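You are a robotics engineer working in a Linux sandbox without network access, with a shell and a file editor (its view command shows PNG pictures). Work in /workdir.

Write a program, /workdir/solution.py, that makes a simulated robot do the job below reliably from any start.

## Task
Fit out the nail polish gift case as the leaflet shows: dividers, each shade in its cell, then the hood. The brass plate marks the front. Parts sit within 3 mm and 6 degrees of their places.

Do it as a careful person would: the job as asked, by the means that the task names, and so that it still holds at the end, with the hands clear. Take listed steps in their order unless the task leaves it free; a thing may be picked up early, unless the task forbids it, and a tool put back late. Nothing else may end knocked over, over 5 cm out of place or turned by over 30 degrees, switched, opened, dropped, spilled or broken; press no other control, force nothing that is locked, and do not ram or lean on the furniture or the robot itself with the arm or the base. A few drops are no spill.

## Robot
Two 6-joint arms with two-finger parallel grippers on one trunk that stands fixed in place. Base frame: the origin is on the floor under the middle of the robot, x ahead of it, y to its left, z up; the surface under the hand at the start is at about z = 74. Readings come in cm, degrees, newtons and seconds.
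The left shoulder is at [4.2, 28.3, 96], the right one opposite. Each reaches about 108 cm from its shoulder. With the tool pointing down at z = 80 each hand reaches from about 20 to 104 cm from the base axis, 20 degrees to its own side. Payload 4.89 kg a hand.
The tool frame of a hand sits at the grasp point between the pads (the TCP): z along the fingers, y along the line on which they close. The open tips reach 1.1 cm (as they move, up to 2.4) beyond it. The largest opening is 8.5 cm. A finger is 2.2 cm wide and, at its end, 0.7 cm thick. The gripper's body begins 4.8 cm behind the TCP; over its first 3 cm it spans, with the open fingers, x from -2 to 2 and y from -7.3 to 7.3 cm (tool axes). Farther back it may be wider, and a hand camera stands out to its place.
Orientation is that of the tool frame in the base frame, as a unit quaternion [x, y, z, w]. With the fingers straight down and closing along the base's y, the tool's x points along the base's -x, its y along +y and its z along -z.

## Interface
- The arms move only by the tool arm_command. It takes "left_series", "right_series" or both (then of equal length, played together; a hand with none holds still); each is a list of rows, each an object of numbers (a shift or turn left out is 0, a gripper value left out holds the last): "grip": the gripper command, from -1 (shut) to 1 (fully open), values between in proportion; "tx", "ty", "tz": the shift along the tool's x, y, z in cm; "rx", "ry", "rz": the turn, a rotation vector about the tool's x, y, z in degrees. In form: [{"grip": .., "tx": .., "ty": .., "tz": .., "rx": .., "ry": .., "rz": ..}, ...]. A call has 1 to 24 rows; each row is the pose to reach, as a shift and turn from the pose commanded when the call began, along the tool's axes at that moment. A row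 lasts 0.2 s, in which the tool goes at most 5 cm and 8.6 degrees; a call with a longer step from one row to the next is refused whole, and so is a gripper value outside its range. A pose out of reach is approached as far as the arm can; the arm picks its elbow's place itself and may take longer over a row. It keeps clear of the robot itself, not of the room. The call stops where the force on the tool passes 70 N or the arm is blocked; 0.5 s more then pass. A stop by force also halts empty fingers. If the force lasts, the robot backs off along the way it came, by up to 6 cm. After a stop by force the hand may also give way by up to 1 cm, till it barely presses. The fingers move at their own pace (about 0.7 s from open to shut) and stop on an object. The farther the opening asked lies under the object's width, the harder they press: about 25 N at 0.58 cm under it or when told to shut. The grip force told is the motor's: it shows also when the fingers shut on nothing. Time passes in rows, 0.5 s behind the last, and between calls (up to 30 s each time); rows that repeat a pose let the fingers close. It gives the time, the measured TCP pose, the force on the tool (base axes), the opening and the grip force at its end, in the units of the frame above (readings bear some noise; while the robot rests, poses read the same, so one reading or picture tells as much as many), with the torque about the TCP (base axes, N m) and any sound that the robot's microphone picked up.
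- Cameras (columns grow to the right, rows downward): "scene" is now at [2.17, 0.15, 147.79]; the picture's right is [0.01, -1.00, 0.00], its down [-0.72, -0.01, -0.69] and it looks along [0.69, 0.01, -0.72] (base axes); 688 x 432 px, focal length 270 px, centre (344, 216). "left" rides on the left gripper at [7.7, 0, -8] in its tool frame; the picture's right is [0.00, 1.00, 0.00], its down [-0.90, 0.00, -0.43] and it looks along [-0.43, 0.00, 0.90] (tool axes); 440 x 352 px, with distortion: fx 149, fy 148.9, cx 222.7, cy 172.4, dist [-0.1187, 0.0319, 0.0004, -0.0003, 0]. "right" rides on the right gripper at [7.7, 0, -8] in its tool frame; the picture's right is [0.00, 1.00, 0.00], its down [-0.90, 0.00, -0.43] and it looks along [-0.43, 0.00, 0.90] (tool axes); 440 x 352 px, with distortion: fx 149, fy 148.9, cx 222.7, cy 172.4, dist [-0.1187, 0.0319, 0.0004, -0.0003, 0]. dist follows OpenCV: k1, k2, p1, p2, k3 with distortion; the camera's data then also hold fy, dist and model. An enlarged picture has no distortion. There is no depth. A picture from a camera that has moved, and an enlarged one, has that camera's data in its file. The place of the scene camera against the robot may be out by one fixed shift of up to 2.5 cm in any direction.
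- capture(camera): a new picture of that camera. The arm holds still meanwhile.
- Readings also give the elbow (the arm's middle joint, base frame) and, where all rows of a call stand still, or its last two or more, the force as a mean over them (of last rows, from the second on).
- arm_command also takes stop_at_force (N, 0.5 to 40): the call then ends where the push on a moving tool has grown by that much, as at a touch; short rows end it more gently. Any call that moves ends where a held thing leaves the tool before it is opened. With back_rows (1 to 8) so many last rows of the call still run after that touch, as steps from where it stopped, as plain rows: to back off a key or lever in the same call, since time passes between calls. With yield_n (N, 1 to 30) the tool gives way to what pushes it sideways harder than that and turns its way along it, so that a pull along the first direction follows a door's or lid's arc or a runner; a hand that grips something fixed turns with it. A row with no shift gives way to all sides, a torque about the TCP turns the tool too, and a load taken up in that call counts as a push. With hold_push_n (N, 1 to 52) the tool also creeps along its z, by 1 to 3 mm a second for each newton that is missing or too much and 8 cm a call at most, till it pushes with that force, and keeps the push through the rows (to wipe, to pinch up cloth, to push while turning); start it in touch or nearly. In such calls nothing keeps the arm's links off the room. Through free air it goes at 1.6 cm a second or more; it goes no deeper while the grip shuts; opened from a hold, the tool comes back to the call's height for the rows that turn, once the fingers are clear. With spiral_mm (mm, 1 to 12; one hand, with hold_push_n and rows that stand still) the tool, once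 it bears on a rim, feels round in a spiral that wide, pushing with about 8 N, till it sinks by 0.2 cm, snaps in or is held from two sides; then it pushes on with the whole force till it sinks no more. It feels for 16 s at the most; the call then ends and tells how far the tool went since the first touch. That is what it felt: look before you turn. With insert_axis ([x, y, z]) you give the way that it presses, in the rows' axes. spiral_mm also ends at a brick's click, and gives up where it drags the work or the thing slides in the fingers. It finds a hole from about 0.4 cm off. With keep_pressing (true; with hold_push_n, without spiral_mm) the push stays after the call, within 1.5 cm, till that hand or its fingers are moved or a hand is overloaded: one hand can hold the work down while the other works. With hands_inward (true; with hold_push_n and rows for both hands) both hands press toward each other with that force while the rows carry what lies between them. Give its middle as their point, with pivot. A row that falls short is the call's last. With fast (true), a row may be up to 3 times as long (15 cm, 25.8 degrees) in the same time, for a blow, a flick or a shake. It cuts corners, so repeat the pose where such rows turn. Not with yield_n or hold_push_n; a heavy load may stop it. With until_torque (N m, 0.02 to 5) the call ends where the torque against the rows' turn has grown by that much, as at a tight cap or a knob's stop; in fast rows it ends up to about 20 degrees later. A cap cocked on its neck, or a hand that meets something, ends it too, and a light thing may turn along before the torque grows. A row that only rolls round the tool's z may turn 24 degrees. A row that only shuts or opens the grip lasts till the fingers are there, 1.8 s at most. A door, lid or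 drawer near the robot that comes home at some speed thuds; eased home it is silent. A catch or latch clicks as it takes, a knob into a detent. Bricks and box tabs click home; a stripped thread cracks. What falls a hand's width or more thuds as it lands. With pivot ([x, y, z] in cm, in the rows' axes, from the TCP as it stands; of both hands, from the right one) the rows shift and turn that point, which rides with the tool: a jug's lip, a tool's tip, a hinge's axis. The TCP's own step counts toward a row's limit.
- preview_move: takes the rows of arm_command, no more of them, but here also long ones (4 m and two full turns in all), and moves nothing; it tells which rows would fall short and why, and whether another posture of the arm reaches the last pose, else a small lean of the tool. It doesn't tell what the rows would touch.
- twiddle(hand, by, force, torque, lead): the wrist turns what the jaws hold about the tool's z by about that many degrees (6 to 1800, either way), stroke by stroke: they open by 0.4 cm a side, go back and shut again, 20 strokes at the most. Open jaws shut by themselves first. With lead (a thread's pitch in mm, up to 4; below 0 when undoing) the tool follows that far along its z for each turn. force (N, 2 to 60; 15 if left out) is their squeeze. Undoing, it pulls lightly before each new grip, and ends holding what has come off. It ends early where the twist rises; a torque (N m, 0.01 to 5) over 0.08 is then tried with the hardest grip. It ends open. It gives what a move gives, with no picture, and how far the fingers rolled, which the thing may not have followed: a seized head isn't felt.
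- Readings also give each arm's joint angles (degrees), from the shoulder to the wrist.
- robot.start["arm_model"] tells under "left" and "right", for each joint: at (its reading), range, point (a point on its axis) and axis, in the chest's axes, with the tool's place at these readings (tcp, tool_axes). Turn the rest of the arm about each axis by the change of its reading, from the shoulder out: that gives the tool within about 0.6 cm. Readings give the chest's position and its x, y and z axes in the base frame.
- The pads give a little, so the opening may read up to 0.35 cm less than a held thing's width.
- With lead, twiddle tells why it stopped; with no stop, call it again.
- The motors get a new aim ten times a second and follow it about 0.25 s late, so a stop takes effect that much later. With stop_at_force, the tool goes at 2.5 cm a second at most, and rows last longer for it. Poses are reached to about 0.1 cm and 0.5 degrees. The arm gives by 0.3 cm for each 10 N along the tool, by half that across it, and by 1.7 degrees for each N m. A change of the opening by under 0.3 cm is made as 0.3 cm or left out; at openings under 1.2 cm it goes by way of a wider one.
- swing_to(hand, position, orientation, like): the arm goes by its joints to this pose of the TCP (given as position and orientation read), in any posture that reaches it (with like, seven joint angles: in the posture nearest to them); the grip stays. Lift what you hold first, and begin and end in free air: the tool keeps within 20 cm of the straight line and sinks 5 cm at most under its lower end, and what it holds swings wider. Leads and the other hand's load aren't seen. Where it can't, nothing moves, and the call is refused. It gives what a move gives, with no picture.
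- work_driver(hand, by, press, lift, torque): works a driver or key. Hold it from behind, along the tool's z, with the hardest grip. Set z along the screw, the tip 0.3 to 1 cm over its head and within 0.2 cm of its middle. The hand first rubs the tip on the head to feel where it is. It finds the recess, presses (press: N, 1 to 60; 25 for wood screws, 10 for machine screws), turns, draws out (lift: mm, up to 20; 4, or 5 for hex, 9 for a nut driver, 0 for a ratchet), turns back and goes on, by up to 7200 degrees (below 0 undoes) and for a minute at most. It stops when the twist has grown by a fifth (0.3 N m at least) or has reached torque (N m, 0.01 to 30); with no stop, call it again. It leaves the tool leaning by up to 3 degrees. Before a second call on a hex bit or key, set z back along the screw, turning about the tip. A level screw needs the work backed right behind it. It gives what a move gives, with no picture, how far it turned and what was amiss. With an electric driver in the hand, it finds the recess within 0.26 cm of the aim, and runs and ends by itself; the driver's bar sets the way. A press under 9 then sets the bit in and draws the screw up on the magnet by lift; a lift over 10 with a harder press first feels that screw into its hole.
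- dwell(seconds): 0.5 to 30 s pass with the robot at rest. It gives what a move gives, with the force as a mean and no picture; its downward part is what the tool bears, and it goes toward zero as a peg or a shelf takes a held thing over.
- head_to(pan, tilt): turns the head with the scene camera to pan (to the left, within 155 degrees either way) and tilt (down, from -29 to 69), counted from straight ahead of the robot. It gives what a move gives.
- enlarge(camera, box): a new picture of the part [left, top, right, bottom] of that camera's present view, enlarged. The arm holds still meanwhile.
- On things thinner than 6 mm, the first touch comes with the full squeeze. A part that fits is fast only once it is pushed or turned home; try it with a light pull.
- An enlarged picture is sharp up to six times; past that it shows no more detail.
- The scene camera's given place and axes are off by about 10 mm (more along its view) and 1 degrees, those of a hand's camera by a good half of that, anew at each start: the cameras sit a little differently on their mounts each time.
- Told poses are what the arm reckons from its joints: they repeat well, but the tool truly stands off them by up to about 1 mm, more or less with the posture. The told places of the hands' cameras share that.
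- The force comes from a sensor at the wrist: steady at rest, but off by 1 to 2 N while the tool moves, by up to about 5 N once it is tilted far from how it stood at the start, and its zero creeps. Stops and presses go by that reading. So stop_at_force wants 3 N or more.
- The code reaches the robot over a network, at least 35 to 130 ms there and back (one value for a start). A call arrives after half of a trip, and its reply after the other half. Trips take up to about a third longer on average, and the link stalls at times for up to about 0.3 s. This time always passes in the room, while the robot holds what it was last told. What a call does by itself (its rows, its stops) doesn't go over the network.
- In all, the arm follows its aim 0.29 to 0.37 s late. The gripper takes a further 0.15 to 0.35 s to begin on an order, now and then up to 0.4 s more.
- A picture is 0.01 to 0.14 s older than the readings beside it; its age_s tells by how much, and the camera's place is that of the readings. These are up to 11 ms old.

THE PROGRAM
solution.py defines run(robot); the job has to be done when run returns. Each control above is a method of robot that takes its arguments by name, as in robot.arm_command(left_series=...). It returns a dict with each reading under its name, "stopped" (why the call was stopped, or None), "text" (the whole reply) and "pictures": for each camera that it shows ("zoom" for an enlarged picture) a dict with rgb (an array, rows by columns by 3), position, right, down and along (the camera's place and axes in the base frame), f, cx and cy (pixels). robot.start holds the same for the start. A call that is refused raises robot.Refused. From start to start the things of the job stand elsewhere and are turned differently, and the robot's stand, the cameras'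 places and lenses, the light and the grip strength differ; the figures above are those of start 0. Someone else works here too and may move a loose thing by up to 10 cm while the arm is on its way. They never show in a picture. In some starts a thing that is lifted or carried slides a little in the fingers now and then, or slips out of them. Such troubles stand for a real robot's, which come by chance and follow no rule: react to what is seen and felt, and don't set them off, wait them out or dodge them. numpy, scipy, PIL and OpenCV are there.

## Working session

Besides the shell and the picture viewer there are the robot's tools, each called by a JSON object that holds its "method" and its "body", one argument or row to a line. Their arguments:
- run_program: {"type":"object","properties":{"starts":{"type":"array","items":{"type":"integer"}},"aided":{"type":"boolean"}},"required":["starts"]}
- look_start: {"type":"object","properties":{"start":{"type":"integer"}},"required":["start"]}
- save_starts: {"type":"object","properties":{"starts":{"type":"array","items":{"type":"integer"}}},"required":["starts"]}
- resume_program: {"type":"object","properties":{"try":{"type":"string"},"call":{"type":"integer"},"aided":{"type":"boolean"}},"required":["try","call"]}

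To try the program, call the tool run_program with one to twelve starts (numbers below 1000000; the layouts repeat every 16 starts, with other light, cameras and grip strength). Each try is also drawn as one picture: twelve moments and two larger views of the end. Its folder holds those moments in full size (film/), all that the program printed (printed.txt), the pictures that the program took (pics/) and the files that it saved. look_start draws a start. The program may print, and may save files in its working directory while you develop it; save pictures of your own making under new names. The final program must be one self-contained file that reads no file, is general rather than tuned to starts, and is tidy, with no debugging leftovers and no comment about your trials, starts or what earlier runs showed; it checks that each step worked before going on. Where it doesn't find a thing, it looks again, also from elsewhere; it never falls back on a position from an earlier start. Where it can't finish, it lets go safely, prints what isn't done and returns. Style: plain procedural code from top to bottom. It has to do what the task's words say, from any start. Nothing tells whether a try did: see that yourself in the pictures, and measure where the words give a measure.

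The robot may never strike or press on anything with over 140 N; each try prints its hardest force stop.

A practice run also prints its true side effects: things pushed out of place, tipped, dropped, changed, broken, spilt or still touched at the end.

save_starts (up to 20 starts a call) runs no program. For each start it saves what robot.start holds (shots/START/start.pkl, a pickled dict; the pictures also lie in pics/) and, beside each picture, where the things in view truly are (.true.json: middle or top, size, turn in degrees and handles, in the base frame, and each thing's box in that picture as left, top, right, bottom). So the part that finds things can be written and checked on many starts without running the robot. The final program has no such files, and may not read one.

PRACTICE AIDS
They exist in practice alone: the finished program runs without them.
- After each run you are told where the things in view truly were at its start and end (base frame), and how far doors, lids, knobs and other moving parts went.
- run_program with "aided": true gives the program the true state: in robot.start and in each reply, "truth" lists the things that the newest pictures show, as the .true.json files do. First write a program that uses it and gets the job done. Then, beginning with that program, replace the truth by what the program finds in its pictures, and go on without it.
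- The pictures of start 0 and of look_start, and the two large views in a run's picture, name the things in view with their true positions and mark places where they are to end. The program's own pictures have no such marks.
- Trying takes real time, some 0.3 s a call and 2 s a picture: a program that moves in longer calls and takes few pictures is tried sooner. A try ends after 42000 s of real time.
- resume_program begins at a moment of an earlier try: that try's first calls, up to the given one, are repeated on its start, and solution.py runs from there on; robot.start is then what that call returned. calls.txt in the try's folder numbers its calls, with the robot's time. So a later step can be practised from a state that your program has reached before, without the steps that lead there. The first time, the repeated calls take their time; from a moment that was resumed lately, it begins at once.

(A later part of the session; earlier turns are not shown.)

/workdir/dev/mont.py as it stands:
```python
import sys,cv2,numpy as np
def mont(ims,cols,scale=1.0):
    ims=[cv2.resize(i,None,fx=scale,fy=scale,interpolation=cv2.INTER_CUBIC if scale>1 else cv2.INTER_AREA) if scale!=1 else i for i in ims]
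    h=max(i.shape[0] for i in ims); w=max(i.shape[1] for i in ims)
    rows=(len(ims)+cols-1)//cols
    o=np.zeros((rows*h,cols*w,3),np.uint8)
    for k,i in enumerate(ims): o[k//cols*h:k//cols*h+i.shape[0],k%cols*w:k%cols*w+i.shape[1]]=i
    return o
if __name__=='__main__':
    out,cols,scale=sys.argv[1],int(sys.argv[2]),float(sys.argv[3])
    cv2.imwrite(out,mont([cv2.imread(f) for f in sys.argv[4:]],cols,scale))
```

{"method": "run_program", "body": {
  "starts": [4,5,6,7,8,9],
  "aided": true
}}

```text
start 4: the program ran to its end; ended at 433 s after 254 calls; force stops 0; side effects: polish divider pink1 is still touched; picture: runs/010_start4/film.png
truly, at the start (base frame, cm): gift case middle [78.7, -4.0, 75.6], turned 77.0 degrees; pink divider middle [75.5, -22.0, 76.1], turned -90.0 degrees; pink divider middle [79.5, -22.0, 76.1], turned -90.0 degrees; cream divider middle [83.5, -22.0, 76.1], turned -90.0 degrees; cream divider middle [87.5, -22.0, 76.1], turned -90.0 degrees; red polish bottle middle [58.7, 2.9, 77.7], turned -15.0 degrees; orange polish bottle middle [97.5, -10.3, 77.7], turned 140.0 degrees; yellow polish bottle middle [55.6, -12.1, 77.7], turned -161.0 degrees; pink polish bottle middle [95.4, 23.8, 77.7], turned 58.0 degrees; white polish bottle middle [82.7, 10.9, 77.7], turned -50.0 degrees; green polish bottle middle [73.5, 9.9, 77.7], turned -138.0 degrees; purple polish bottle middle [80.1, 30.8, 77.7], turned 35.0 degrees; blue polish bottle middle [94.1, -25.1, 77.7], turned 15.0 degrees; teal polish bottle middle [80.0, 23.9, 77.7], turned -54.0 degrees; clear hood middle [74.7, -43.0, 78.4], turned 139.0 degrees
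truly, at the end (base frame, cm): gift case middle [78.9, -4.0, 75.6], turned 77.0 degrees; pink divider middle [77.1, -3.5, 76.1], turned -103.0 degrees; pink divider middle [42.2, -54.1, 97.8], turned -40.0 degrees; cream divider middle [83.5, -22.0, 76.1], turned -90.0 degrees; cream divider middle [87.5, -22.0, 76.1], turned -90.0 degrees; red polish bottle middle [58.7, 2.9, 77.7], turned -15.0 degrees; orange polish bottle middle [97.5, -10.3, 77.7], turned 140.0 degrees; yellow polish bottle middle [55.6, -12.1, 77.7], turned -161.0 degrees; pink polish bottle middle [95.4, 23.8, 77.7], turned 58.0 degrees; white polish bottle middle [82.7, 10.9, 77.7], turned -50.0 degrees; green polish bottle middle [73.5, 9.9, 77.7], turned -138.0 degrees; purple polish bottle middle [80.1, 30.8, 77.7], turned 35.0 degrees; blue polish bottle middle [94.1, -25.1, 77.7], turned 15.0 degrees; teal polish bottle middle [80.0, 23.9, 77.7], turned -54.0 degrees; clear hood middle [74.7, -43.0, 78.4], turned 139.0 degrees
front pink divider: it does not go into its seat
front pink divider: it does not go into its seat
front pink divider: it does not go into its seat
front pink divider: it does not go into its seat
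Not done: front pink divider

start 5: the program ran to its end; ended at 577 s after 344 calls; force stops 0; side effects: polish hood is still touched; picture: runs/010_start5/film.png
truly, at the start (base frame, cm): gift case middle [70.2, -13.5, 75.6], turned 168.0 degrees; pink divider middle [80.5, -32.0, 76.1], turned -90.0 degrees; pink divider middle [84.5, -32.0, 76.1], turned -90.0 degrees; cream divider middle [88.5, -32.0, 76.1], turned -90.0 degrees; cream divider middle [92.5, -32.0, 76.1], turned -90.0 degrees; red polish bottle middle [94.7, 8.5, 77.7], turned -3.0 degrees; orange polish bottle middle [77.9, 19.4, 77.7], turned -155.0 degrees; yellow polish bottle middle [98.1, 2.3, 77.7], turned -120.0 degrees; pink polish bottle middle [91.1, -7.7, 77.7], turned 71.0 degrees; white polish bottle middle [86.9, 2.0, 77.7], turned 4.0 degrees; green polish bottle middle [82.5, -9.2, 77.7], turned 178.0 degrees; purple polish bottle middle [92.9, -14.9, 77.7], turned 157.0 degrees; blue polish bottle middle [87.2, 16.3, 77.7], turned -119.0 degrees; teal polish bottle middle [93.1, 16.8, 77.7], turned 150.0 degrees; clear hood middle [66.6, -38.5, 78.4], turned -161.0 degrees
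truly, at the end (base frame, cm): gift case middle [70.3, -13.5, 75.6], turned 168.0 degrees; pink divider middle [69.9, -15.3, 76.1], turned -12.0 degrees; pink divider middle [70.7, -11.7, 76.1], turned -12.0 degrees; cream divider middle [68.5, -13.1, 76.1], turned -102.0 degrees; cream divider middle [72.1, -13.9, 76.1], turned -102.0 degrees; red polish bottle middle [73.2, -17.9, 78.3], turned -11.0 degrees; orange polish bottle middle [69.5, -17.0, 78.3], turned 171.0 degrees; yellow polish bottle middle [66.0, -16.4, 78.3], turned -102.0 degrees; pink polish bottle middle [73.8, -14.3, 78.3], turned 78.0 degrees; white polish bottle middle [70.2, -13.5, 78.3], turned -12.0 degrees; green polish bottle middle [66.8, -12.8, 78.3], turned 168.0 degrees; purple polish bottle middle [74.6, -10.8, 78.3], turned 167.0 degrees; blue polish bottle middle [71.2, -9.9, 78.3], turned -102.0 degrees; teal polish bottle middle [67.5, -9.3, 78.3], turned 78.0 degrees; clear hood middle [42.0, -54.0, 94.8], turned -85.0 degrees
hood: the case is not where it was
hood: the case is not where it was
hood: the case is not where it was
hood: the case is not where it was
Not done: hood

start 6: the program ran to its end; ended at 442 s after 288 calls; force stops 0; side effects: polish divider pink0 is still touched; picture: runs/010_start6/film.png
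truly, at the start (base frame, cm): gift case middle [83.6, -8.5, 75.6], turned -11.0 degrees; pink divider middle [80.5, -27.0, 76.1], turned -90.0 degrees; pink divider middle [84.5, -27.0, 76.1], turned -90.0 degrees; cream divider middle [88.5, -27.0, 76.1], turned -90.0 degrees; cream divider middle [92.5, -27.0, 76.1], turned -90.0 degrees; red polish bottle middle [58.8, 12.0, 77.7], turned 121.0 degrees; orange polish bottle middle [71.5, 17.9, 77.7], turned 77.0 degrees; yellow polish bottle middle [74.0, -26.5, 77.7], turned -138.0 degrees; pink polish bottle middle [65.2, 5.8, 77.7], turned 115.0 degrees; white polish bottle middle [90.9, 15.9, 77.7], turned -58.0 degrees; green polish bottle middle [97.4, 11.3, 77.7], turned 14.0 degrees; purple polish bottle middle [99.6, -8.6, 77.7], turned -1.0 degrees; blue polish bottle middle [69.6, -8.3, 77.7], turned -161.0 degrees; teal polish bottle middle [82.7, 4.2, 77.7], turned -2.0 degrees; clear hood middle [78.5, -51.8, 78.4], turned 140.0 degrees
truly, at the end (base frame, cm): gift case middle [82.4, -8.2, 75.6], turned -12.0 degrees; pink divider middle [41.9, -53.9, 97.2], turned -40.0 degrees; pink divider middle [82.8, -6.5, 76.1], turned -12.0 degrees; cream divider middle [88.5, -27.0, 76.1], turned -90.0 degrees; cream divider middle [92.5, -27.0, 76.1], turned -90.0 degrees; red polish bottle middle [58.8, 12.0, 77.7], turned 121.0 degrees; orange polish bottle middle [71.5, 17.9, 77.7], turned 77.0 degrees; yellow polish bottle middle [74.0, -26.5, 77.7], turned -138.0 degrees; pink polish bottle middle [65.2, 5.8, 77.7], turned 115.0 degrees; white polish bottle middle [90.9, 15.9, 77.7], turned -58.0 degrees; green polish bottle middle [97.4, 11.3, 77.7], turned 14.0 degrees; purple polish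 bottle middle [99.6, -8.6, 77.7], turned -1.0 degrees; blue polish bottle middle [69.6, -8.3, 77.7], turned -161.0 degrees; teal polish bottle middle [82.7, 4.2, 77.7], turned -2.0 degrees; clear hood middle [78.5, -51.8, 78.4], turned 140.0 degrees
front pink divider: it does not go into its seat
front pink divider: it does not go into its seat
front pink divider: it does not go into its seat
front pink divider: it does not go into its seat
Not done: front pink divider

start 7: the program ran to its end; ended at 684 s after 426 calls; force stops 0; side effects: gift polish teal is still touched; picture: runs/010_start7/film.png
truly, at the start (base frame, cm): gift case middle [68.8, -5.7, 75.6], turned 119.0 degrees; pink divider middle [80.5, -22.0, 76.1], turned -90.0 degrees; pink divider middle [84.5, -22.0, 76.1], turned -90.0 degrees; cream divider middle [88.5, -22.0, 76.1], turned -90.0 degrees; cream divider middle [92.5, -22.0, 76.1], turned -90.0 degrees; red polish bottle middle [101.8, 8.7, 77.7], turned 84.0 degrees; orange polish bottle middle [74.5, 24.1, 77.7], turned 66.0 degrees; yellow polish bottle middle [91.2, 12.7, 77.7], turned -157.0 degrees; pink polish bottle middle [81.2, 20.0, 77.7], turned 20.0 degrees; white polish bottle middle [94.9, 24.0, 77.7], turned 125.0 degrees; green polish bottle middle [92.2, -6.0, 77.7], turned 92.0 degrees; purple polish bottle middle [85.5, 31.2, 77.7], turned -146.0 degrees; blue polish bottle middle [89.1, 2.0, 77.7], turned 32.0 degrees; teal polish bottle middle [98.3, -4.9, 77.7], turned -90.0 degrees; clear hood middle [94.5, -38.1, 78.4], turned 109.0 degrees
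truly, at the end (base frame, cm): gift case middle [68.8, -5.8, 75.6], turned 118.0 degrees; pink divider middle [67.2, -6.7, 76.1], turned -61.0 degrees; pink divider middle [70.4, -4.9, 76.1], turned -61.0 degrees; cream divider middle [67.9, -4.2, 76.1], turned -152.0 degrees; cream divider middle [69.7, -7.3, 76.1], turned 29.0 degrees; red polish bottle middle [67.2, -10.7, 78.3], turned 118.0 degrees; orange polish bottle middle [65.6, -7.4, 78.3], turned 28.0 degrees; yellow polish bottle middle [64.0, -4.3, 78.3], turned -152.0 degrees; pink polish bottle middle [70.5, -9.0, 78.3], turned 30.0 degrees; white polish bottle middle [68.8, -5.7, 78.3], turned 119.0 degrees; green polish bottle middle [67.0, -2.7, 78.3], turned 119.0 degrees; purple polish bottle middle [85.5, 31.2, 77.7], turned -146.0 degrees; blue polish bottle middle [89.1, 2.0, 77.7], turned 32.0 degrees; teal polish bottle middle [43.1, -54.9, 96.1], turned 23.0 degrees; clear hood middle [94.5, -38.1, 78.4], turned 109.0 degrees
teal polish: it does not go into its seat
teal polish: it does not go into its seat
teal polish: it does not go into its seat
teal polish: it does not go into its seat
Not done: teal polish

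start 8: the program ran to its end; ended at 462 s after 289 calls; force stops 0; side effects: gift polish orange is still touched; picture: runs/010_start8/film.png
truly, at the start (base frame, cm): gift case middle [80.4, 0.6, 75.6], turned -90.0 degrees; pink divider middle [75.5, -17.0, 76.1], turned -90.0 degrees; pink divider middle [79.5, -17.0, 76.1], turned -90.0 degrees; cream divider middle [83.5, -17.0, 76.1], turned -90.0 degrees; cream divider middle [87.5, -17.0, 76.1], turned -90.0 degrees; red polish bottle middle [82.0, 18.8, 77.7], turned 120.0 degrees; orange polish bottle middle [78.4, 27.0, 77.7], turned -168.0 degrees; yellow polish bottle middle [97.6, 1.2, 77.7], turned 101.0 degrees; pink polish bottle middle [62.7, 4.1, 77.7], turned -32.0 degrees; white polish bottle middle [96.7, 16.7, 77.7], turned -154.0 degrees; green polish bottle middle [89.7, 18.1, 77.7], turned 146.0 degrees; purple polish bottle middle [91.4, 2.9, 77.7], turned 121.0 degrees; blue polish bottle middle [74.4, 19.2, 77.7], turned -70.0 degrees; teal polish bottle middle [68.7, -7.1, 77.7], turned -50.0 degrees; clear hood middle [94.9, -38.8, 78.4], turned 147.0 degrees
truly, at the end (base frame, cm): gift case middle [80.6, 0.6, 75.6], turned -90.0 degrees; pink divider middle [82.5, 0.6, 76.1], turned -90.0 degrees; pink divider middle [78.8, 0.6, 76.1], turned -90.0 degrees; cream divider middle [80.6, -1.3, 76.1], turned 0.0 degrees; cream divider middle [80.7, 2.4, 76.1], turned 180.0 degrees; red polish bottle middle [82.0, 18.8, 77.7], turned 120.0 degrees; orange polish bottle middle [41.9, 53.9, 96.1], turned -169.0 degrees; yellow polish bottle middle [84.2, -3.0, 78.3], turned 90.0 degrees; pink polish bottle middle [62.7, 4.1, 77.7], turned -32.0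 degrees; white polish bottle middle [96.7, 16.7, 77.7], turned -154.0 degrees; green polish bottle middle [89.7, 18.1, 77.7], turned 146.0 degrees; purple polish bottle middle [91.4, 2.9, 77.7], turned 121.0 degrees; blue polish bottle middle [74.4, 19.2, 77.7], turned -70.0 degrees; teal polish bottle middle [68.7, -7.1, 77.7], turned -50.0 degrees; clear hood middle [94.9, -38.8, 78.4], turned 147.0 degrees
orange polish: it does not go into its seat
orange polish: it does not go into its seat
orange polish: it does not go into its seat
orange polish: it does not go into its seat
Not done: orange polish

start 9: the program ran to its end; ended at 551 s after 328 calls; force stops 0; side effects: none; picture: runs/010_start9/film.png
truly, at the start (base frame, cm): gift case middle [52.8, -28.2, 75.6], turned 100.0 degrees; pink divider middle [65.5, -32.0, 76.1], turned -90.0 degrees; pink divider middle [69.5, -32.0, 76.1], turned -90.0 degrees; cream divider middle [73.5, -32.0, 76.1], turned -90.0 degrees; cream divider middle [77.5, -32.0, 76.1], turned -90.0 degrees; red polish bottle middle [62.2, 9.8, 77.7], turned -103.0 degrees; orange polish bottle middle [75.1, 16.7, 77.7], turned -178.0 degrees; yellow polish bottle middle [68.1, 18.6, 77.7], turned 126.0 degrees; pink polish bottle middle [57.2, -8.0, 77.7], turned -20.0 degrees; white polish bottle middle [85.8, 1.9, 77.7], turned 75.0 degrees; green polish bottle middle [84.9, -30.2, 77.7], turned 37.0 degrees; purple polish bottle middle [71.5, -3.1, 77.7], turned 68.0 degrees; blue polish bottle middle [75.7, -11.5, 77.7], turned 43.0 degrees; teal polish bottle middle [64.3, -6.7, 77.7], turned -110.0 degrees; clear hood middle [78.2, -51.0, 78.4], turned -98.0 degrees
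truly, at the end (base frame, cm): gift case middle [52.9, -28.3, 75.6], turned 101.0 degrees; pink divider middle [51.1, -28.6, 76.1], turned -79.0 degrees; pink divider middle [54.7, -27.9, 76.1], turned -79.0 degrees; cream divider middle [53.3, -30.1, 76.1], turned 11.0 degrees; cream divider middle [52.6, -26.5, 76.1], turned -169.0 degrees; red polish bottle middle [50.0, -32.5, 78.3], turned -80.0 degrees; orange polish bottle middle [49.4, -28.9, 78.3], turned -169.0 degrees; yellow polish bottle middle [48.7, -25.4, 78.3], turned 101.0 degrees; pink polish bottle middle [53.5, -31.9, 78.3], turned 11.0 degrees; white polish bottle middle [52.8, -28.2, 78.3], turned 101.0 degrees; green polish bottle middle [52.2, -24.8, 78.3], turned 13.0 degrees; purple polish bottle middle [57.2, -31.2, 78.3], turned 101.0 degrees; blue polish bottle middle [56.6, -27.7, 78.3], turned 11.0 degrees; teal polish bottle middle [55.8, -24.0, 78.3], turned -78.0 degrees; clear hood middle [52.9, -28.3, 80.6], turned -79.0 degrees
```

```bash
cd /workdir; for s in 4 6; do echo "== $s"; awk '/BEGIN front pink/{f=1} f' runs/010_start$s/dev.txt | cut -c1-175 | grep -vE "refine|STOP" | head -34; done
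```

```text
== 4
[66 t118] BEGIN front pink divider
[66 t118]   plan front pink divider right [ 79.4  -22.42  78.35] yaw -90.00 tilt 10.00
[69 t122]    TRUE moved pink divider [77.  -3.5 76.1] -103.0 0 from [ 79.5 -22.   76.1]
[69 t122]   sight right front pink divider True [ 79.49 -22.04  74.61] yaw 89.95 tilt 0.01
[69 t122]   plan front pink divider right [ 79.49 -22.26  78.35] yaw -90.05 tilt 10.00
[71 t124]   sight right front pink divider True [ 79.49 -22.    74.62] yaw 90.04 tilt 0.02
[73 t127]   feel left -0.03 [-0.2, -0.4, -0.3] [0.07, -0.01, -0.01] [ 79.4  -22.22  78.33] yaw -89.88 tilt 9.91
[75 t130]   closed 0.4 24.5 [0.3, -0.5, -1.0]
[77 t132]    TRUE held pink divider true-est [ 0.   -0.02 -0.02] dyaw 0.6 tilt 0
[77 t132]   sight right case True [78.73 -3.94 73.99] yaw 76.91 tilt 0.04
[77 t132]   grip True foot in tool [-0.4   0.01  3.7 ] w 0.4
[79 t137]   feel left 0.02 [-0.3, -0.1, -0.6] [0.03, -0.04, -0.01] [80.44 -4.62 82.13] yaw -103.15 tilt 9.58
[80 t137]    TRUE held pink divider true-est [ 0.03 -0.01 -0.01] dyaw 0.1 tilt 1
[80 t137]   sight right case True [78.76 -3.98 74.03] yaw 76.85 tilt 0.06
[80 t137]   grip True foot in tool [-0.79 -0.09  5.76] w 0.4
[83 t142]   settled [-0.01 -0.01 -0.  ] 0.06
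[84 t146]   feel left -0.02 [0.2, -0.2, 0.0] [0.02, 0.04, 0.01] [80.61 -4.6  79.52] yaw -103.15 tilt 9.58
[86 t149]   feel left -0.06 [0.1, -0.2, -0.7] [0.04, 0.02, 0.0] [80.59 -4.71 84.22] yaw -103.04 tilt 9.71
[87 t149]    TRUE held pink divider true-est [ 0.07 -0.01  2.19] dyaw -0.0 tilt 0
[87 t149]   sight right case True [78.86 -3.96 74.03] yaw 76.83 tilt 0.09
[87 t149]   grip True foot in tool [-1.06 -0.11  6.77] w 0.4
[93 t157]   settled [-0.03 -0.   -0.01] 0.12
[94 t162]   feel left 0.24 [-1.4, -1.5, 3.5] [0.25, -0.01, 0.04] [80.79 -4.57 80.81] yaw -103.01 tilt 10.41
[96 t164]   feel left -0.0 [0.3, -0.4, -0.7] [0.05, 0.03, -0.01] [80.74 -4.52 85.29] yaw -103.18 tilt 9.61
[97 t164]    TRUE held pink divider true-est [0.19 0.1  3.16] dyaw 0.1 tilt 0
[97 t164]   sight right case True [78.83 -3.95 74.05] yaw 76.81 tilt 0.11
[97 t164]   grip True foot in tool [-1.05 -0.15  6.76] w 0.4
[97 t164]   settled [-0.02  0.02 -0.  ] 0.08
[98 t170]   feel left 0.23 [-0.3, -0.9, 0.4] [0.07, 0.0, 0.0] [80.76 -4.53 80.82] yaw -103.43 tilt 10.18
[100 t173]   feel left -0.02 [-0.2, -0.8, -1.1] [0.13, -0.02, -0.02] [80.74 -4.54 85.34] yaw -103.10 tilt 10.10
[101 t173]    TRUE held pink divider true-est [0.22 0.05 3.2 ] dyaw 0.0 tilt 0
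[101 t173]   sight right case True [78.83 -3.94 74.02] yaw 76.78 tilt 0.13
[101 t173]   grip True foot in tool [-1.05 -0.16  6.76] w 0.4
[108 t182]   settled [-0.02 -0.01 -0.03] -0.11
== 6
[71 t124] BEGIN front pink divider
[71 t124]   plan front pink divider right [ 80.4  -27.88  78.48] yaw -90.00 tilt 22.00
[74 t129]    TRUE moved pink divider [84.  -6.8 76.1] -11.0 0 from [ 84.5 -27.   76.1]
[74 t129]   sight right front pink divider True [ 80.53 -27.01  74.65] yaw 90.12 tilt 0.01
[74 t129]   plan front pink divider right [ 80.54 -27.79  78.47] yaw -89.88 tilt 22.00
[76 t131]   sight right front pink divider True [ 80.53 -27.1   74.65] yaw 90.02 tilt 0.02
[78 t134]   feel left 0.07 [0.0, 0.6, 1.1] [-0.12, 0.0, -0.01] [ 80.55 -27.93  78.53] yaw -89.87 tilt 21.86
[80 t137]   closed 0.4 38.2 [0.2, 1.2, -0.5]
[83 t146]    TRUE held pink divider true-est [ 0.06  0.01 -0.01] dyaw -0.2 tilt 0
[83 t146]   sight right case True [83.6  -8.57 74.08] yaw -10.68 tilt 0.12
[83 t146]   grip True foot in tool [-0.78  0.05  4.62] w 0.4
[85 t150]   feel left 0.05 [0.3, -0.7, 0.9] [0.09, 0.11, 0.01] [ 82.32 -10.09  83.11] yaw 169.65 tilt 21.80
[86 t150]    TRUE held pink divider true-est [-0.08  0.04  0.67] dyaw 0.4 tilt 0
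[86 t150]   sight right case True [83.58 -8.55 74.08] yaw -10.67 tilt 0.13
[86 t150]   grip True foot in tool [-0.78  0.09  4.62] w 0.4
[96 t164]   settled [ 0.05 -0.05  0.01] 0.16
[97 t169]   feel left 0.17 [-0.1, -0.3, 2.9] [0.03, 0.14, -0.03] [ 82.32 -10.1   78.54] yaw 169.48 tilt 22.01
[99 t171]   feel left 0.02 [0.2, -0.2, 0.2] [0.04, 0.05, -0.04] [ 82.26 -10.06  83.05] yaw 169.56 tilt 21.67
[100 t171]    TRUE held pink divider true-est [-0.11  0.04  0.63] dyaw 0.4 tilt 0
[100 t171]   sight right case True [83.5  -8.53 74.09] yaw -10.81 tilt 0.13
[100 t171]   grip True foot in tool [-0.76  0.08  4.63] w 0.4
[103 t176]   settled [-0.02 -0.   -0.06] 0.08
[104 t180]   feel left 0.2 [0.6, -0.4, 2.8] [-0.01, -0.07, -0.04] [ 82.16 -10.03  78.52] yaw 169.32 tilt 21.90
[106 t183]   feel left 0.03 [0.7, -0.2, -0.3] [0.01, 0.09, -0.05] [ 82.19 -10.01  83.05] yaw 168.84 tilt 22.15
[107 t183]    TRUE held pink divider true-est [-0.08  0.1   0.72] dyaw 0.2 tilt 0
[107 t183]    TRUE moved gift case [83.4 -8.4 75.6] -11.0 0 from [83.6 -8.5 75.6]
[107 t183]    TRUE moved pink divider [83.8 -6.7 76.1] -11.0 0 from [84.  -6.8 76.1]
[107 t183]   sight right case True [83.36 -8.47 74.09] yaw -10.78 tilt 0.13
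[107 t183]   grip True foot in tool [-0.78  0.05  4.62] w 0.4
[110 t187]   settled [0.   0.01 0.02] -0.02
[111 t190]   feel left 2.55 [-0.6, -0.8, -0.3] [0.11, -0.07, 0.02] [ 82.11 -10.01  80.95] yaw 169.15 tilt 21.64
[113 t192]   feel left -0.02 [0.4, -0.2, 0.7] [0.03, 0.11, -0.04] [ 82.07 -10.03  83.07] yaw 169.18 tilt 21.58
[114 t192]    TRUE held pink divider true-est [-0.12  0.09  0.71] dyaw -0.2 tilt 0
[114 t192]   sight right case True [83.31 -8.43 74.09] yaw -10.84 tilt 0.14
```

```bash
cd /workdir; echo == 7; awk '/BEGIN teal/{f=1} f' runs/010_start7/dev.txt | cut -c1-175 | grep -vE "refine|STOP" | head -28; echo == 8; awk '/BEGIN orange/{f=1} f' runs/010_start8/dev.txt | cut -c1-175 | grep -vE "refine|STOP" | head -28;
```

```text
== 7
[272 t466] BEGIN teal polish
[272 t466]   plan teal polish right [98.18 -5.04 81.73] yaw -150.00 tilt 22.00
[278 t480]    TRUE moved pink polish bottle [70.5 -9.  78.3] 30.0 0 from [81.2 20.  77.7]
[278 t480]      scan teal polish v278 0.67 [98.2  -4.8  73.95] yaw -0.00 tilt 0.00
[278 t480]   sight right teal polish True [98.23 -4.82 74.  ] yaw 0.12 tilt 0.01
[278 t480]   plan teal polish right [97.81 -5.06 81.74] yaw -149.88 tilt 22.00
[280 t481]      scan teal polish v280 0.55 [97.83 -4.82 73.95] yaw -0.00 tilt 0.00
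[280 t481]   sight right teal polish True [98.17 -4.85 73.96] yaw 0.50 tilt 0.01
[282 t484]   feel left -0.04 [1.2, -0.5, 1.5] [0.06, 0.2, 0.05] [97.81 -5.05 81.69] yaw -149.82 tilt 21.56
[284 t488]   closed 1.52 36.0 [1.5, -0.2, -0.3]
[286 t491]    TRUE held teal polish bottle true-est [ 0.09 -0.04  0.07] dyaw 0.0 tilt 0
[286 t491]   sight right case True [68.65 -5.83 73.98] yaw 119.00 tilt 0.25
[286 t491]   grip True foot in tool [-2.79 -0.12  7.42] w 1.52
[288 t496]   feel left -0.05 [1.4, -0.3, 0.9] [-0.01, 0.2, 0.07] [69.89 -1.2  86.75] yaw -121.36 tilt 22.64
[289 t496]    TRUE held teal polish bottle true-est [0.31 0.1  0.24] dyaw -0.1 tilt 1
[289 t496]   sight right case True [68.65 -5.84 74.  ] yaw 119.09 tilt 0.28
[289 t496]   grip True foot in tool [-2.72 -0.11  7.36] w 1.52
[295 t504]   settled [-0.    0.03 -0.04] -0.14
[296 t506]   feel left 3.14 [1.0, -0.7, 1.8] [-0.02, 0.24, 0.08] [69.84 -1.24 84.65] yaw -122.34 tilt 23.39
[298 t508]   feel left -0.04 [1.8, -0.5, 1.1] [0.01, 0.26, 0.06] [69.82 -1.23 86.74] yaw -121.83 tilt 22.87
[299 t508]    TRUE held teal polish bottle true-est [0.23 0.11 0.17] dyaw -0.5 tilt 1
[299 t508]   sight right case True [68.67 -5.82 74.01] yaw 118.91 tilt 0.30
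[299 t508]   grip True foot in tool [-2.71 -0.16  7.38] w 1.52
[301 t511]   settled [-0.06 -0.04  0.01] -0.26
[302 t514]   feel left 3.08 [0.5, 0.3, 2.1] [-0.12, 0.24, 0.04] [69.81 -1.24 84.67] yaw -123.81 tilt 23.23
[304 t516]   feel left -0.1 [1.6, -0.6, 0.8] [0.05, 0.22, 0.08] [69.94 -1.13 86.72] yaw -123.29 tilt 23.27
[305 t516]    TRUE held teal polish bottle true-est [0.25 0.09 0.2 ] dyaw -2.2 tilt 2
[305 t516]   sight right case True [68.68 -5.82 74.02] yaw 118.84 tilt 0.31
== 8
[147 t263] BEGIN orange polish
[147 t263]   plan orange polish left [78.4  27.2  81.59] yaw 45.00 tilt 0.00
[151 t273]    TRUE moved yellow polish bottle [84.  -3.1 78.3] 90.0 0 from [97.6  1.2 77.7]
[151 t273]      scan orange polish v151 0.67 [78.8  27.4  74.03] yaw -0.00 tilt 0.00
[151 t273]   sight left orange polish True [78.46 27.   74.03] yaw 101.40 tilt 0.01
[151 t273]   plan orange polish left [78.46 27.   81.53] yaw 41.40 tilt 0.01
[153 t275]      scan orange polish v153 0.87 [78.86 27.4  74.03] yaw -0.00 tilt 0.00
[153 t275]   sight left orange polish True [78.46 27.   74.03] yaw 11.60 tilt 0.01
[155 t279]   feel left -0.01 [0.6, -0.1, -0.2] [0.01, 0.09, 0.0] [78.45 27.08 81.52] yaw 41.47 tilt 0.11
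[157 t282]   closed 1.52 37.9 [0.2, -0.2, -1.7]
[159 t286]    TRUE held orange polish bottle true-est [ 0.03  0.07 -0.02] dyaw -0.1 tilt 1
[159 t286]   sight left case True [80.38  0.48 74.04] yaw -89.95 tilt 0.11
[159 t286]   grip True foot in tool [0.19 0.06 7.25] w 1.52
[161 t290]   feel left 0.01 [0.2, -0.4, -0.8] [0.06, 0.04, 0.01] [84.17  0.59 86.2 ] yaw 30.85 tilt 0.51
[162 t290]    TRUE held orange polish bottle true-est [ 0.19  0.1  -0.18] dyaw 0.9 tilt 0
[162 t290]   sight left case True [80.36  0.48 74.07] yaw -89.98 tilt 0.11
[162 t290]   grip True foot in tool [0.26 0.04 6.99] w 1.52
[163 t292]   settled [-0.02  0.05 -0.05] -0.02
[164 t294]   feel left 3.71 [0.3, 0.8, -1.0] [-0.13, 0.06, -0.01] [84.2   0.63 84.42] yaw 30.74 tilt 0.51
[166 t297]   feel left 0.01 [0.2, 0.7, -1.1] [-0.09, 0.03, -0.01] [84.31  0.62 86.01] yaw 30.74 tilt 0.51
[167 t297]    TRUE held orange polish bottle true-est [ 0.27  0.23 -0.45] dyaw 1.0 tilt 0
[167 t297]   sight left case True [80.36  0.5  74.06] yaw -89.93 tilt 0.12
[167 t297]   grip True foot in tool [0.27 0.04 6.93] w 1.52
[168 t298]   settled [-0.    0.02 -0.04] 0.0
[169 t301]   feel left 3.77 [-0.5, 0.2, -0.7] [-0.03, 0.1, 0.0] [84.23  0.71 84.42] yaw 30.16 tilt 0.99
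[171 t303]   feel left 0.05 [0.2, 0.0, -0.4] [0.01, 0.02, -0.01] [84.37  0.73 85.89] yaw 30.16 tilt 0.97
[172 t303]    TRUE held orange polish bottle true-est [ 0.35  0.16 -0.6 ] dyaw 0.0 tilt 1
[172 t303]   sight left case True [80.39  0.48 74.06] yaw -89.92 tilt 0.12
```

```bash
cd /workdir; awk '/BEGIN front pink/{f=1} f' runs/010_start4/dev.txt | grep -E "v77|v80" | cut -c1-170;  awk '/BEGIN front pink/{f=1} f' runs/010_start6/dev.txt | grep -E "v83|v86" | cut -c1-170; awk '/BEGIN orange/{f=1} f' runs/010_start8/dev.txt | grep -E "v159|v162" | cut -c1-170; python3 dev/mont.py dev/a.png 3 1.2 runs/010_start4/o_0077_divider_held.jpg runs/010_start4/o_0080_divider_held.jpg runs/010_start6/o_0086_divider_held.jpg runs/010_start7/o_0289_bottle_held.jpg runs/010_start8/o_0159_bottle_held.jpg runs/010_start8/o_0162_bottle_held.jpg
```

```text
[77 t132]      refine case v77 w0.5 share 0.95 [78.73 -3.94 73.99] yaw 76.91 tilt 0.04 shift [ 0.02  0.03 -0.04]
[77 t132]      refine front pink divider v77 w0.4 share 0.98 [80.6  -4.35 85.72] yaw 76.44 tilt 0.36 shift [0.   0.03 0.  ]
[77 t132]      refine front pink divider v77 w0.4 share 0.98 [80.59 -4.35 85.37] yaw 76.45 tilt 0.38 shift [-0.01  0.02  0.01]
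[77 t132]      refine front pink divider v77 w0.4 share 0.98 [80.57 -4.36 85.03] yaw 76.49 tilt 0.39 shift [-0.03  0.01  0.01]
[77 t132]      refine front pink divider v77 w0.4 share 0.68 [80.57 -4.37 84.67] yaw 76.47 tilt 0.36 shift [-0.04 -0.    0.01]
[77 t132]      refine front pink divider v77 w0.4 share 0.60 [80.56 -4.38 84.32] yaw 76.46 tilt 0.35 shift [-0.05 -0.01  0.  ]
[77 t132]      refine front pink divider v77 w0.4 share 0.58 [80.55 -4.39 83.97] yaw 76.45 tilt 0.34 shift [-0.06 -0.02  0.  ]
[80 t137]      refine case v80 w0.5 share 0.98 [78.76 -3.98 74.03] yaw 76.85 tilt 0.06 shift [ 0.03 -0.05  0.04]
[80 t137]      refine front pink divider v80 w0.4 share 0.64 [80.49 -4.41 78.41] yaw 76.82 tilt 0.37 shift [ 0.02 -0.01 -0.  ]
[80 t137]      refine front pink divider v80 w0.4 share 0.63 [80.46 -4.42 78.07] yaw 76.83 tilt 0.35 shift [-0.   -0.02  0.  ]
[80 t137]      refine front pink divider v80 w0.4 share 0.61 [80.44 -4.43 77.72] yaw 76.86 tilt 0.35 shift [-0.03 -0.03  0.  ]
[80 t137]      refine front pink divider v80 w0.4 share 0.52 [80.41 -4.43 77.37] yaw 76.89 tilt 0.37 shift [-0.06 -0.03  0.  ]
[80 t137]      refine front pink divider v80 w0.4 share 0.79 [80.37 -4.44 77.01] yaw 76.89 tilt 0.42 shift [-0.09 -0.04  0.  ]
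[80 t137]      refine front pink divider v80 w0.4 share 0.80 [80.35 -4.4  76.67] yaw 76.89 tilt 0.42 shift [-0.11  0.    0.  ]
[80 t137]      refine front pink divider v80 w0.4 share 0.81 [80.33 -4.41 76.32] yaw 76.90 tilt 0.39 shift [-0.13 -0.    0.01]
[83 t146]      refine case v83 w0.5 share 0.89 [83.6  -8.57 74.08] yaw -10.68 tilt 0.12 shift [-0.01 -0.04 -0.  ]
[83 t146]      refine front pink divider v83 w0.4 share 0.85 [ 83.39 -10.45  85.61] yaw -10.82 tilt 0.24 shift [ 0.05 -0.04  0.  ]
[83 t146]      refine front pink divider v83 w0.4 share 0.91 [ 83.44 -10.48  85.26] yaw -10.85 tilt 0.22 shift [ 0.1  -0.07  0.  ]
[83 t146]      refine front pink divider v83 w0.4 share 0.94 [ 83.49 -10.51  84.91] yaw -10.90 tilt 0.24 shift [ 0.15 -0.09  0.  ]
[83 t146]      refine front pink divider v83 w0.4 share 0.88 [ 83.54 -10.54  84.57] yaw -10.90 tilt 0.23 shift [ 0.2  -0.12  0.01]
[83 t146]      refine front pink divider v83 w0.4 share 0.83 [ 83.59 -10.56  84.22] yaw -10.91 tilt 0.21 shift [ 0.25 -0.14  0.01]
[83 t146]      refine front pink divider v83 w0.4 share 0.78 [ 83.33 -10.52  83.87] yaw -10.94 tilt 0.20 shift [-0.01 -0.11  0.01]
[83 t146]      refine front pink divider v83 w0.4 share 0.81 [ 83.33 -10.53  83.52] yaw -10.96 tilt 0.22 shift [-0.01 -0.11  0.01]
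[86 t150]      refine case v86 w0.5 share 0.99 [83.58 -8.55 74.08] yaw -10.67 tilt 0.13 shift [-0.02  0.02  0.  ]
[86 t150]      refine front pink divider v86 w0.4 share 0.96 [ 83.27 -10.38  78.53] yaw -10.35 tilt 0.26 shift [-0.01 -0.03 -0.  ]
[86 t150]      refine front pink divider v86 w0.4 share 0.91 [ 83.32 -10.4   78.19] yaw -10.37 tilt 0.23 shift [ 0.04 -0.05  0.  ]
[86 t150]      refine front pink divider v86 w0.4 share 0.87 [ 83.37 -10.42  77.84] yaw -10.41 tilt 0.21 shift [ 0.09 -0.07  0.01]
[86 t150]      refine front pink divider v86 w0.4 share 0.84 [ 83.42 -10.44  77.49] yaw -10.47 tilt 0.19 shift [ 0.14 -0.09  0.01]
[86 t150]      refine front pink divider v86 w0.4 share 0.79 [ 83.46 -10.46  77.14] yaw -10.53 tilt 0.18 shift [ 0.18 -0.1   0.01]
[86 t150]      refine front pink divider v86 w0.4 share 0.60 [ 83.27 -10.43  76.79] yaw -10.54 tilt 0.21 shift [-0.01 -0.07  0.01]
[159 t286]      refine case v159 w0.5 share 0.97 [80.38  0.48 74.04] yaw -89.95 tilt 0.11 shift [-0.02 -0.05 -0.06]
[159 t286]      refine orange polish v159 w0.4 share 0.73 [84.06  0.52 85.83] yaw -0.70 tilt 0.54 shift [-0.15 -0.02  0.24]
[159 t286]      refine orange polish v159 w0.4 share 0.74 [84.08  0.54 85.78] yaw -0.69 tilt 0.53 shift [-0.13 -0.01  0.53]
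[159 t286]      refine orange polish v159 w0.4 share 0.68 [84.13  0.56 85.62] yaw -0.60 tilt 0.51 shift [-0.08  0.02  0.72]
[159 t286]      refine orange polish v159 w0.4 share 0.51 [84.29  0.64 85.15] yaw -0.88 tilt 0.70 shift [0.08 0.1  0.61]
[162 t290]      refine case v162 w0.5 share 0.98 [80.36  0.48 74.07] yaw -89.98 tilt 0.11 shift [-0.02  0.    0.03]
[162 t290]      refine orange polish v162 w0.4 share 0.91 [83.97  0.44 79.21] yaw 0.12 tilt 0.69 shift [-0.05 -0.05  0.26]
[162 t290]      refine orange polish v162 w0.4 share 0.88 [83.99  0.44 79.14] yaw 0.47 tilt 0.45 shift [-0.04 -0.05  0.54]
[162 t290]      refine orange polish v162 w0.4 share 0.69 [84.13  0.5  78.68] yaw 0.12 tilt 0.47 shift [0.1  0.01 0.43]
[162 t290]      refine orange polish v162 w0.4 share 0.70 [84.16  0.52 78.6 ] yaw 0.49 tilt 0.37 shift [0.13 0.03 0.7 ]
[162 t290]      refine orange polish v162 w0.4 share 0.74 [84.18  0.53 78.54] yaw 0.15 tilt 0.46 shift [0.15 0.04 0.99]
```

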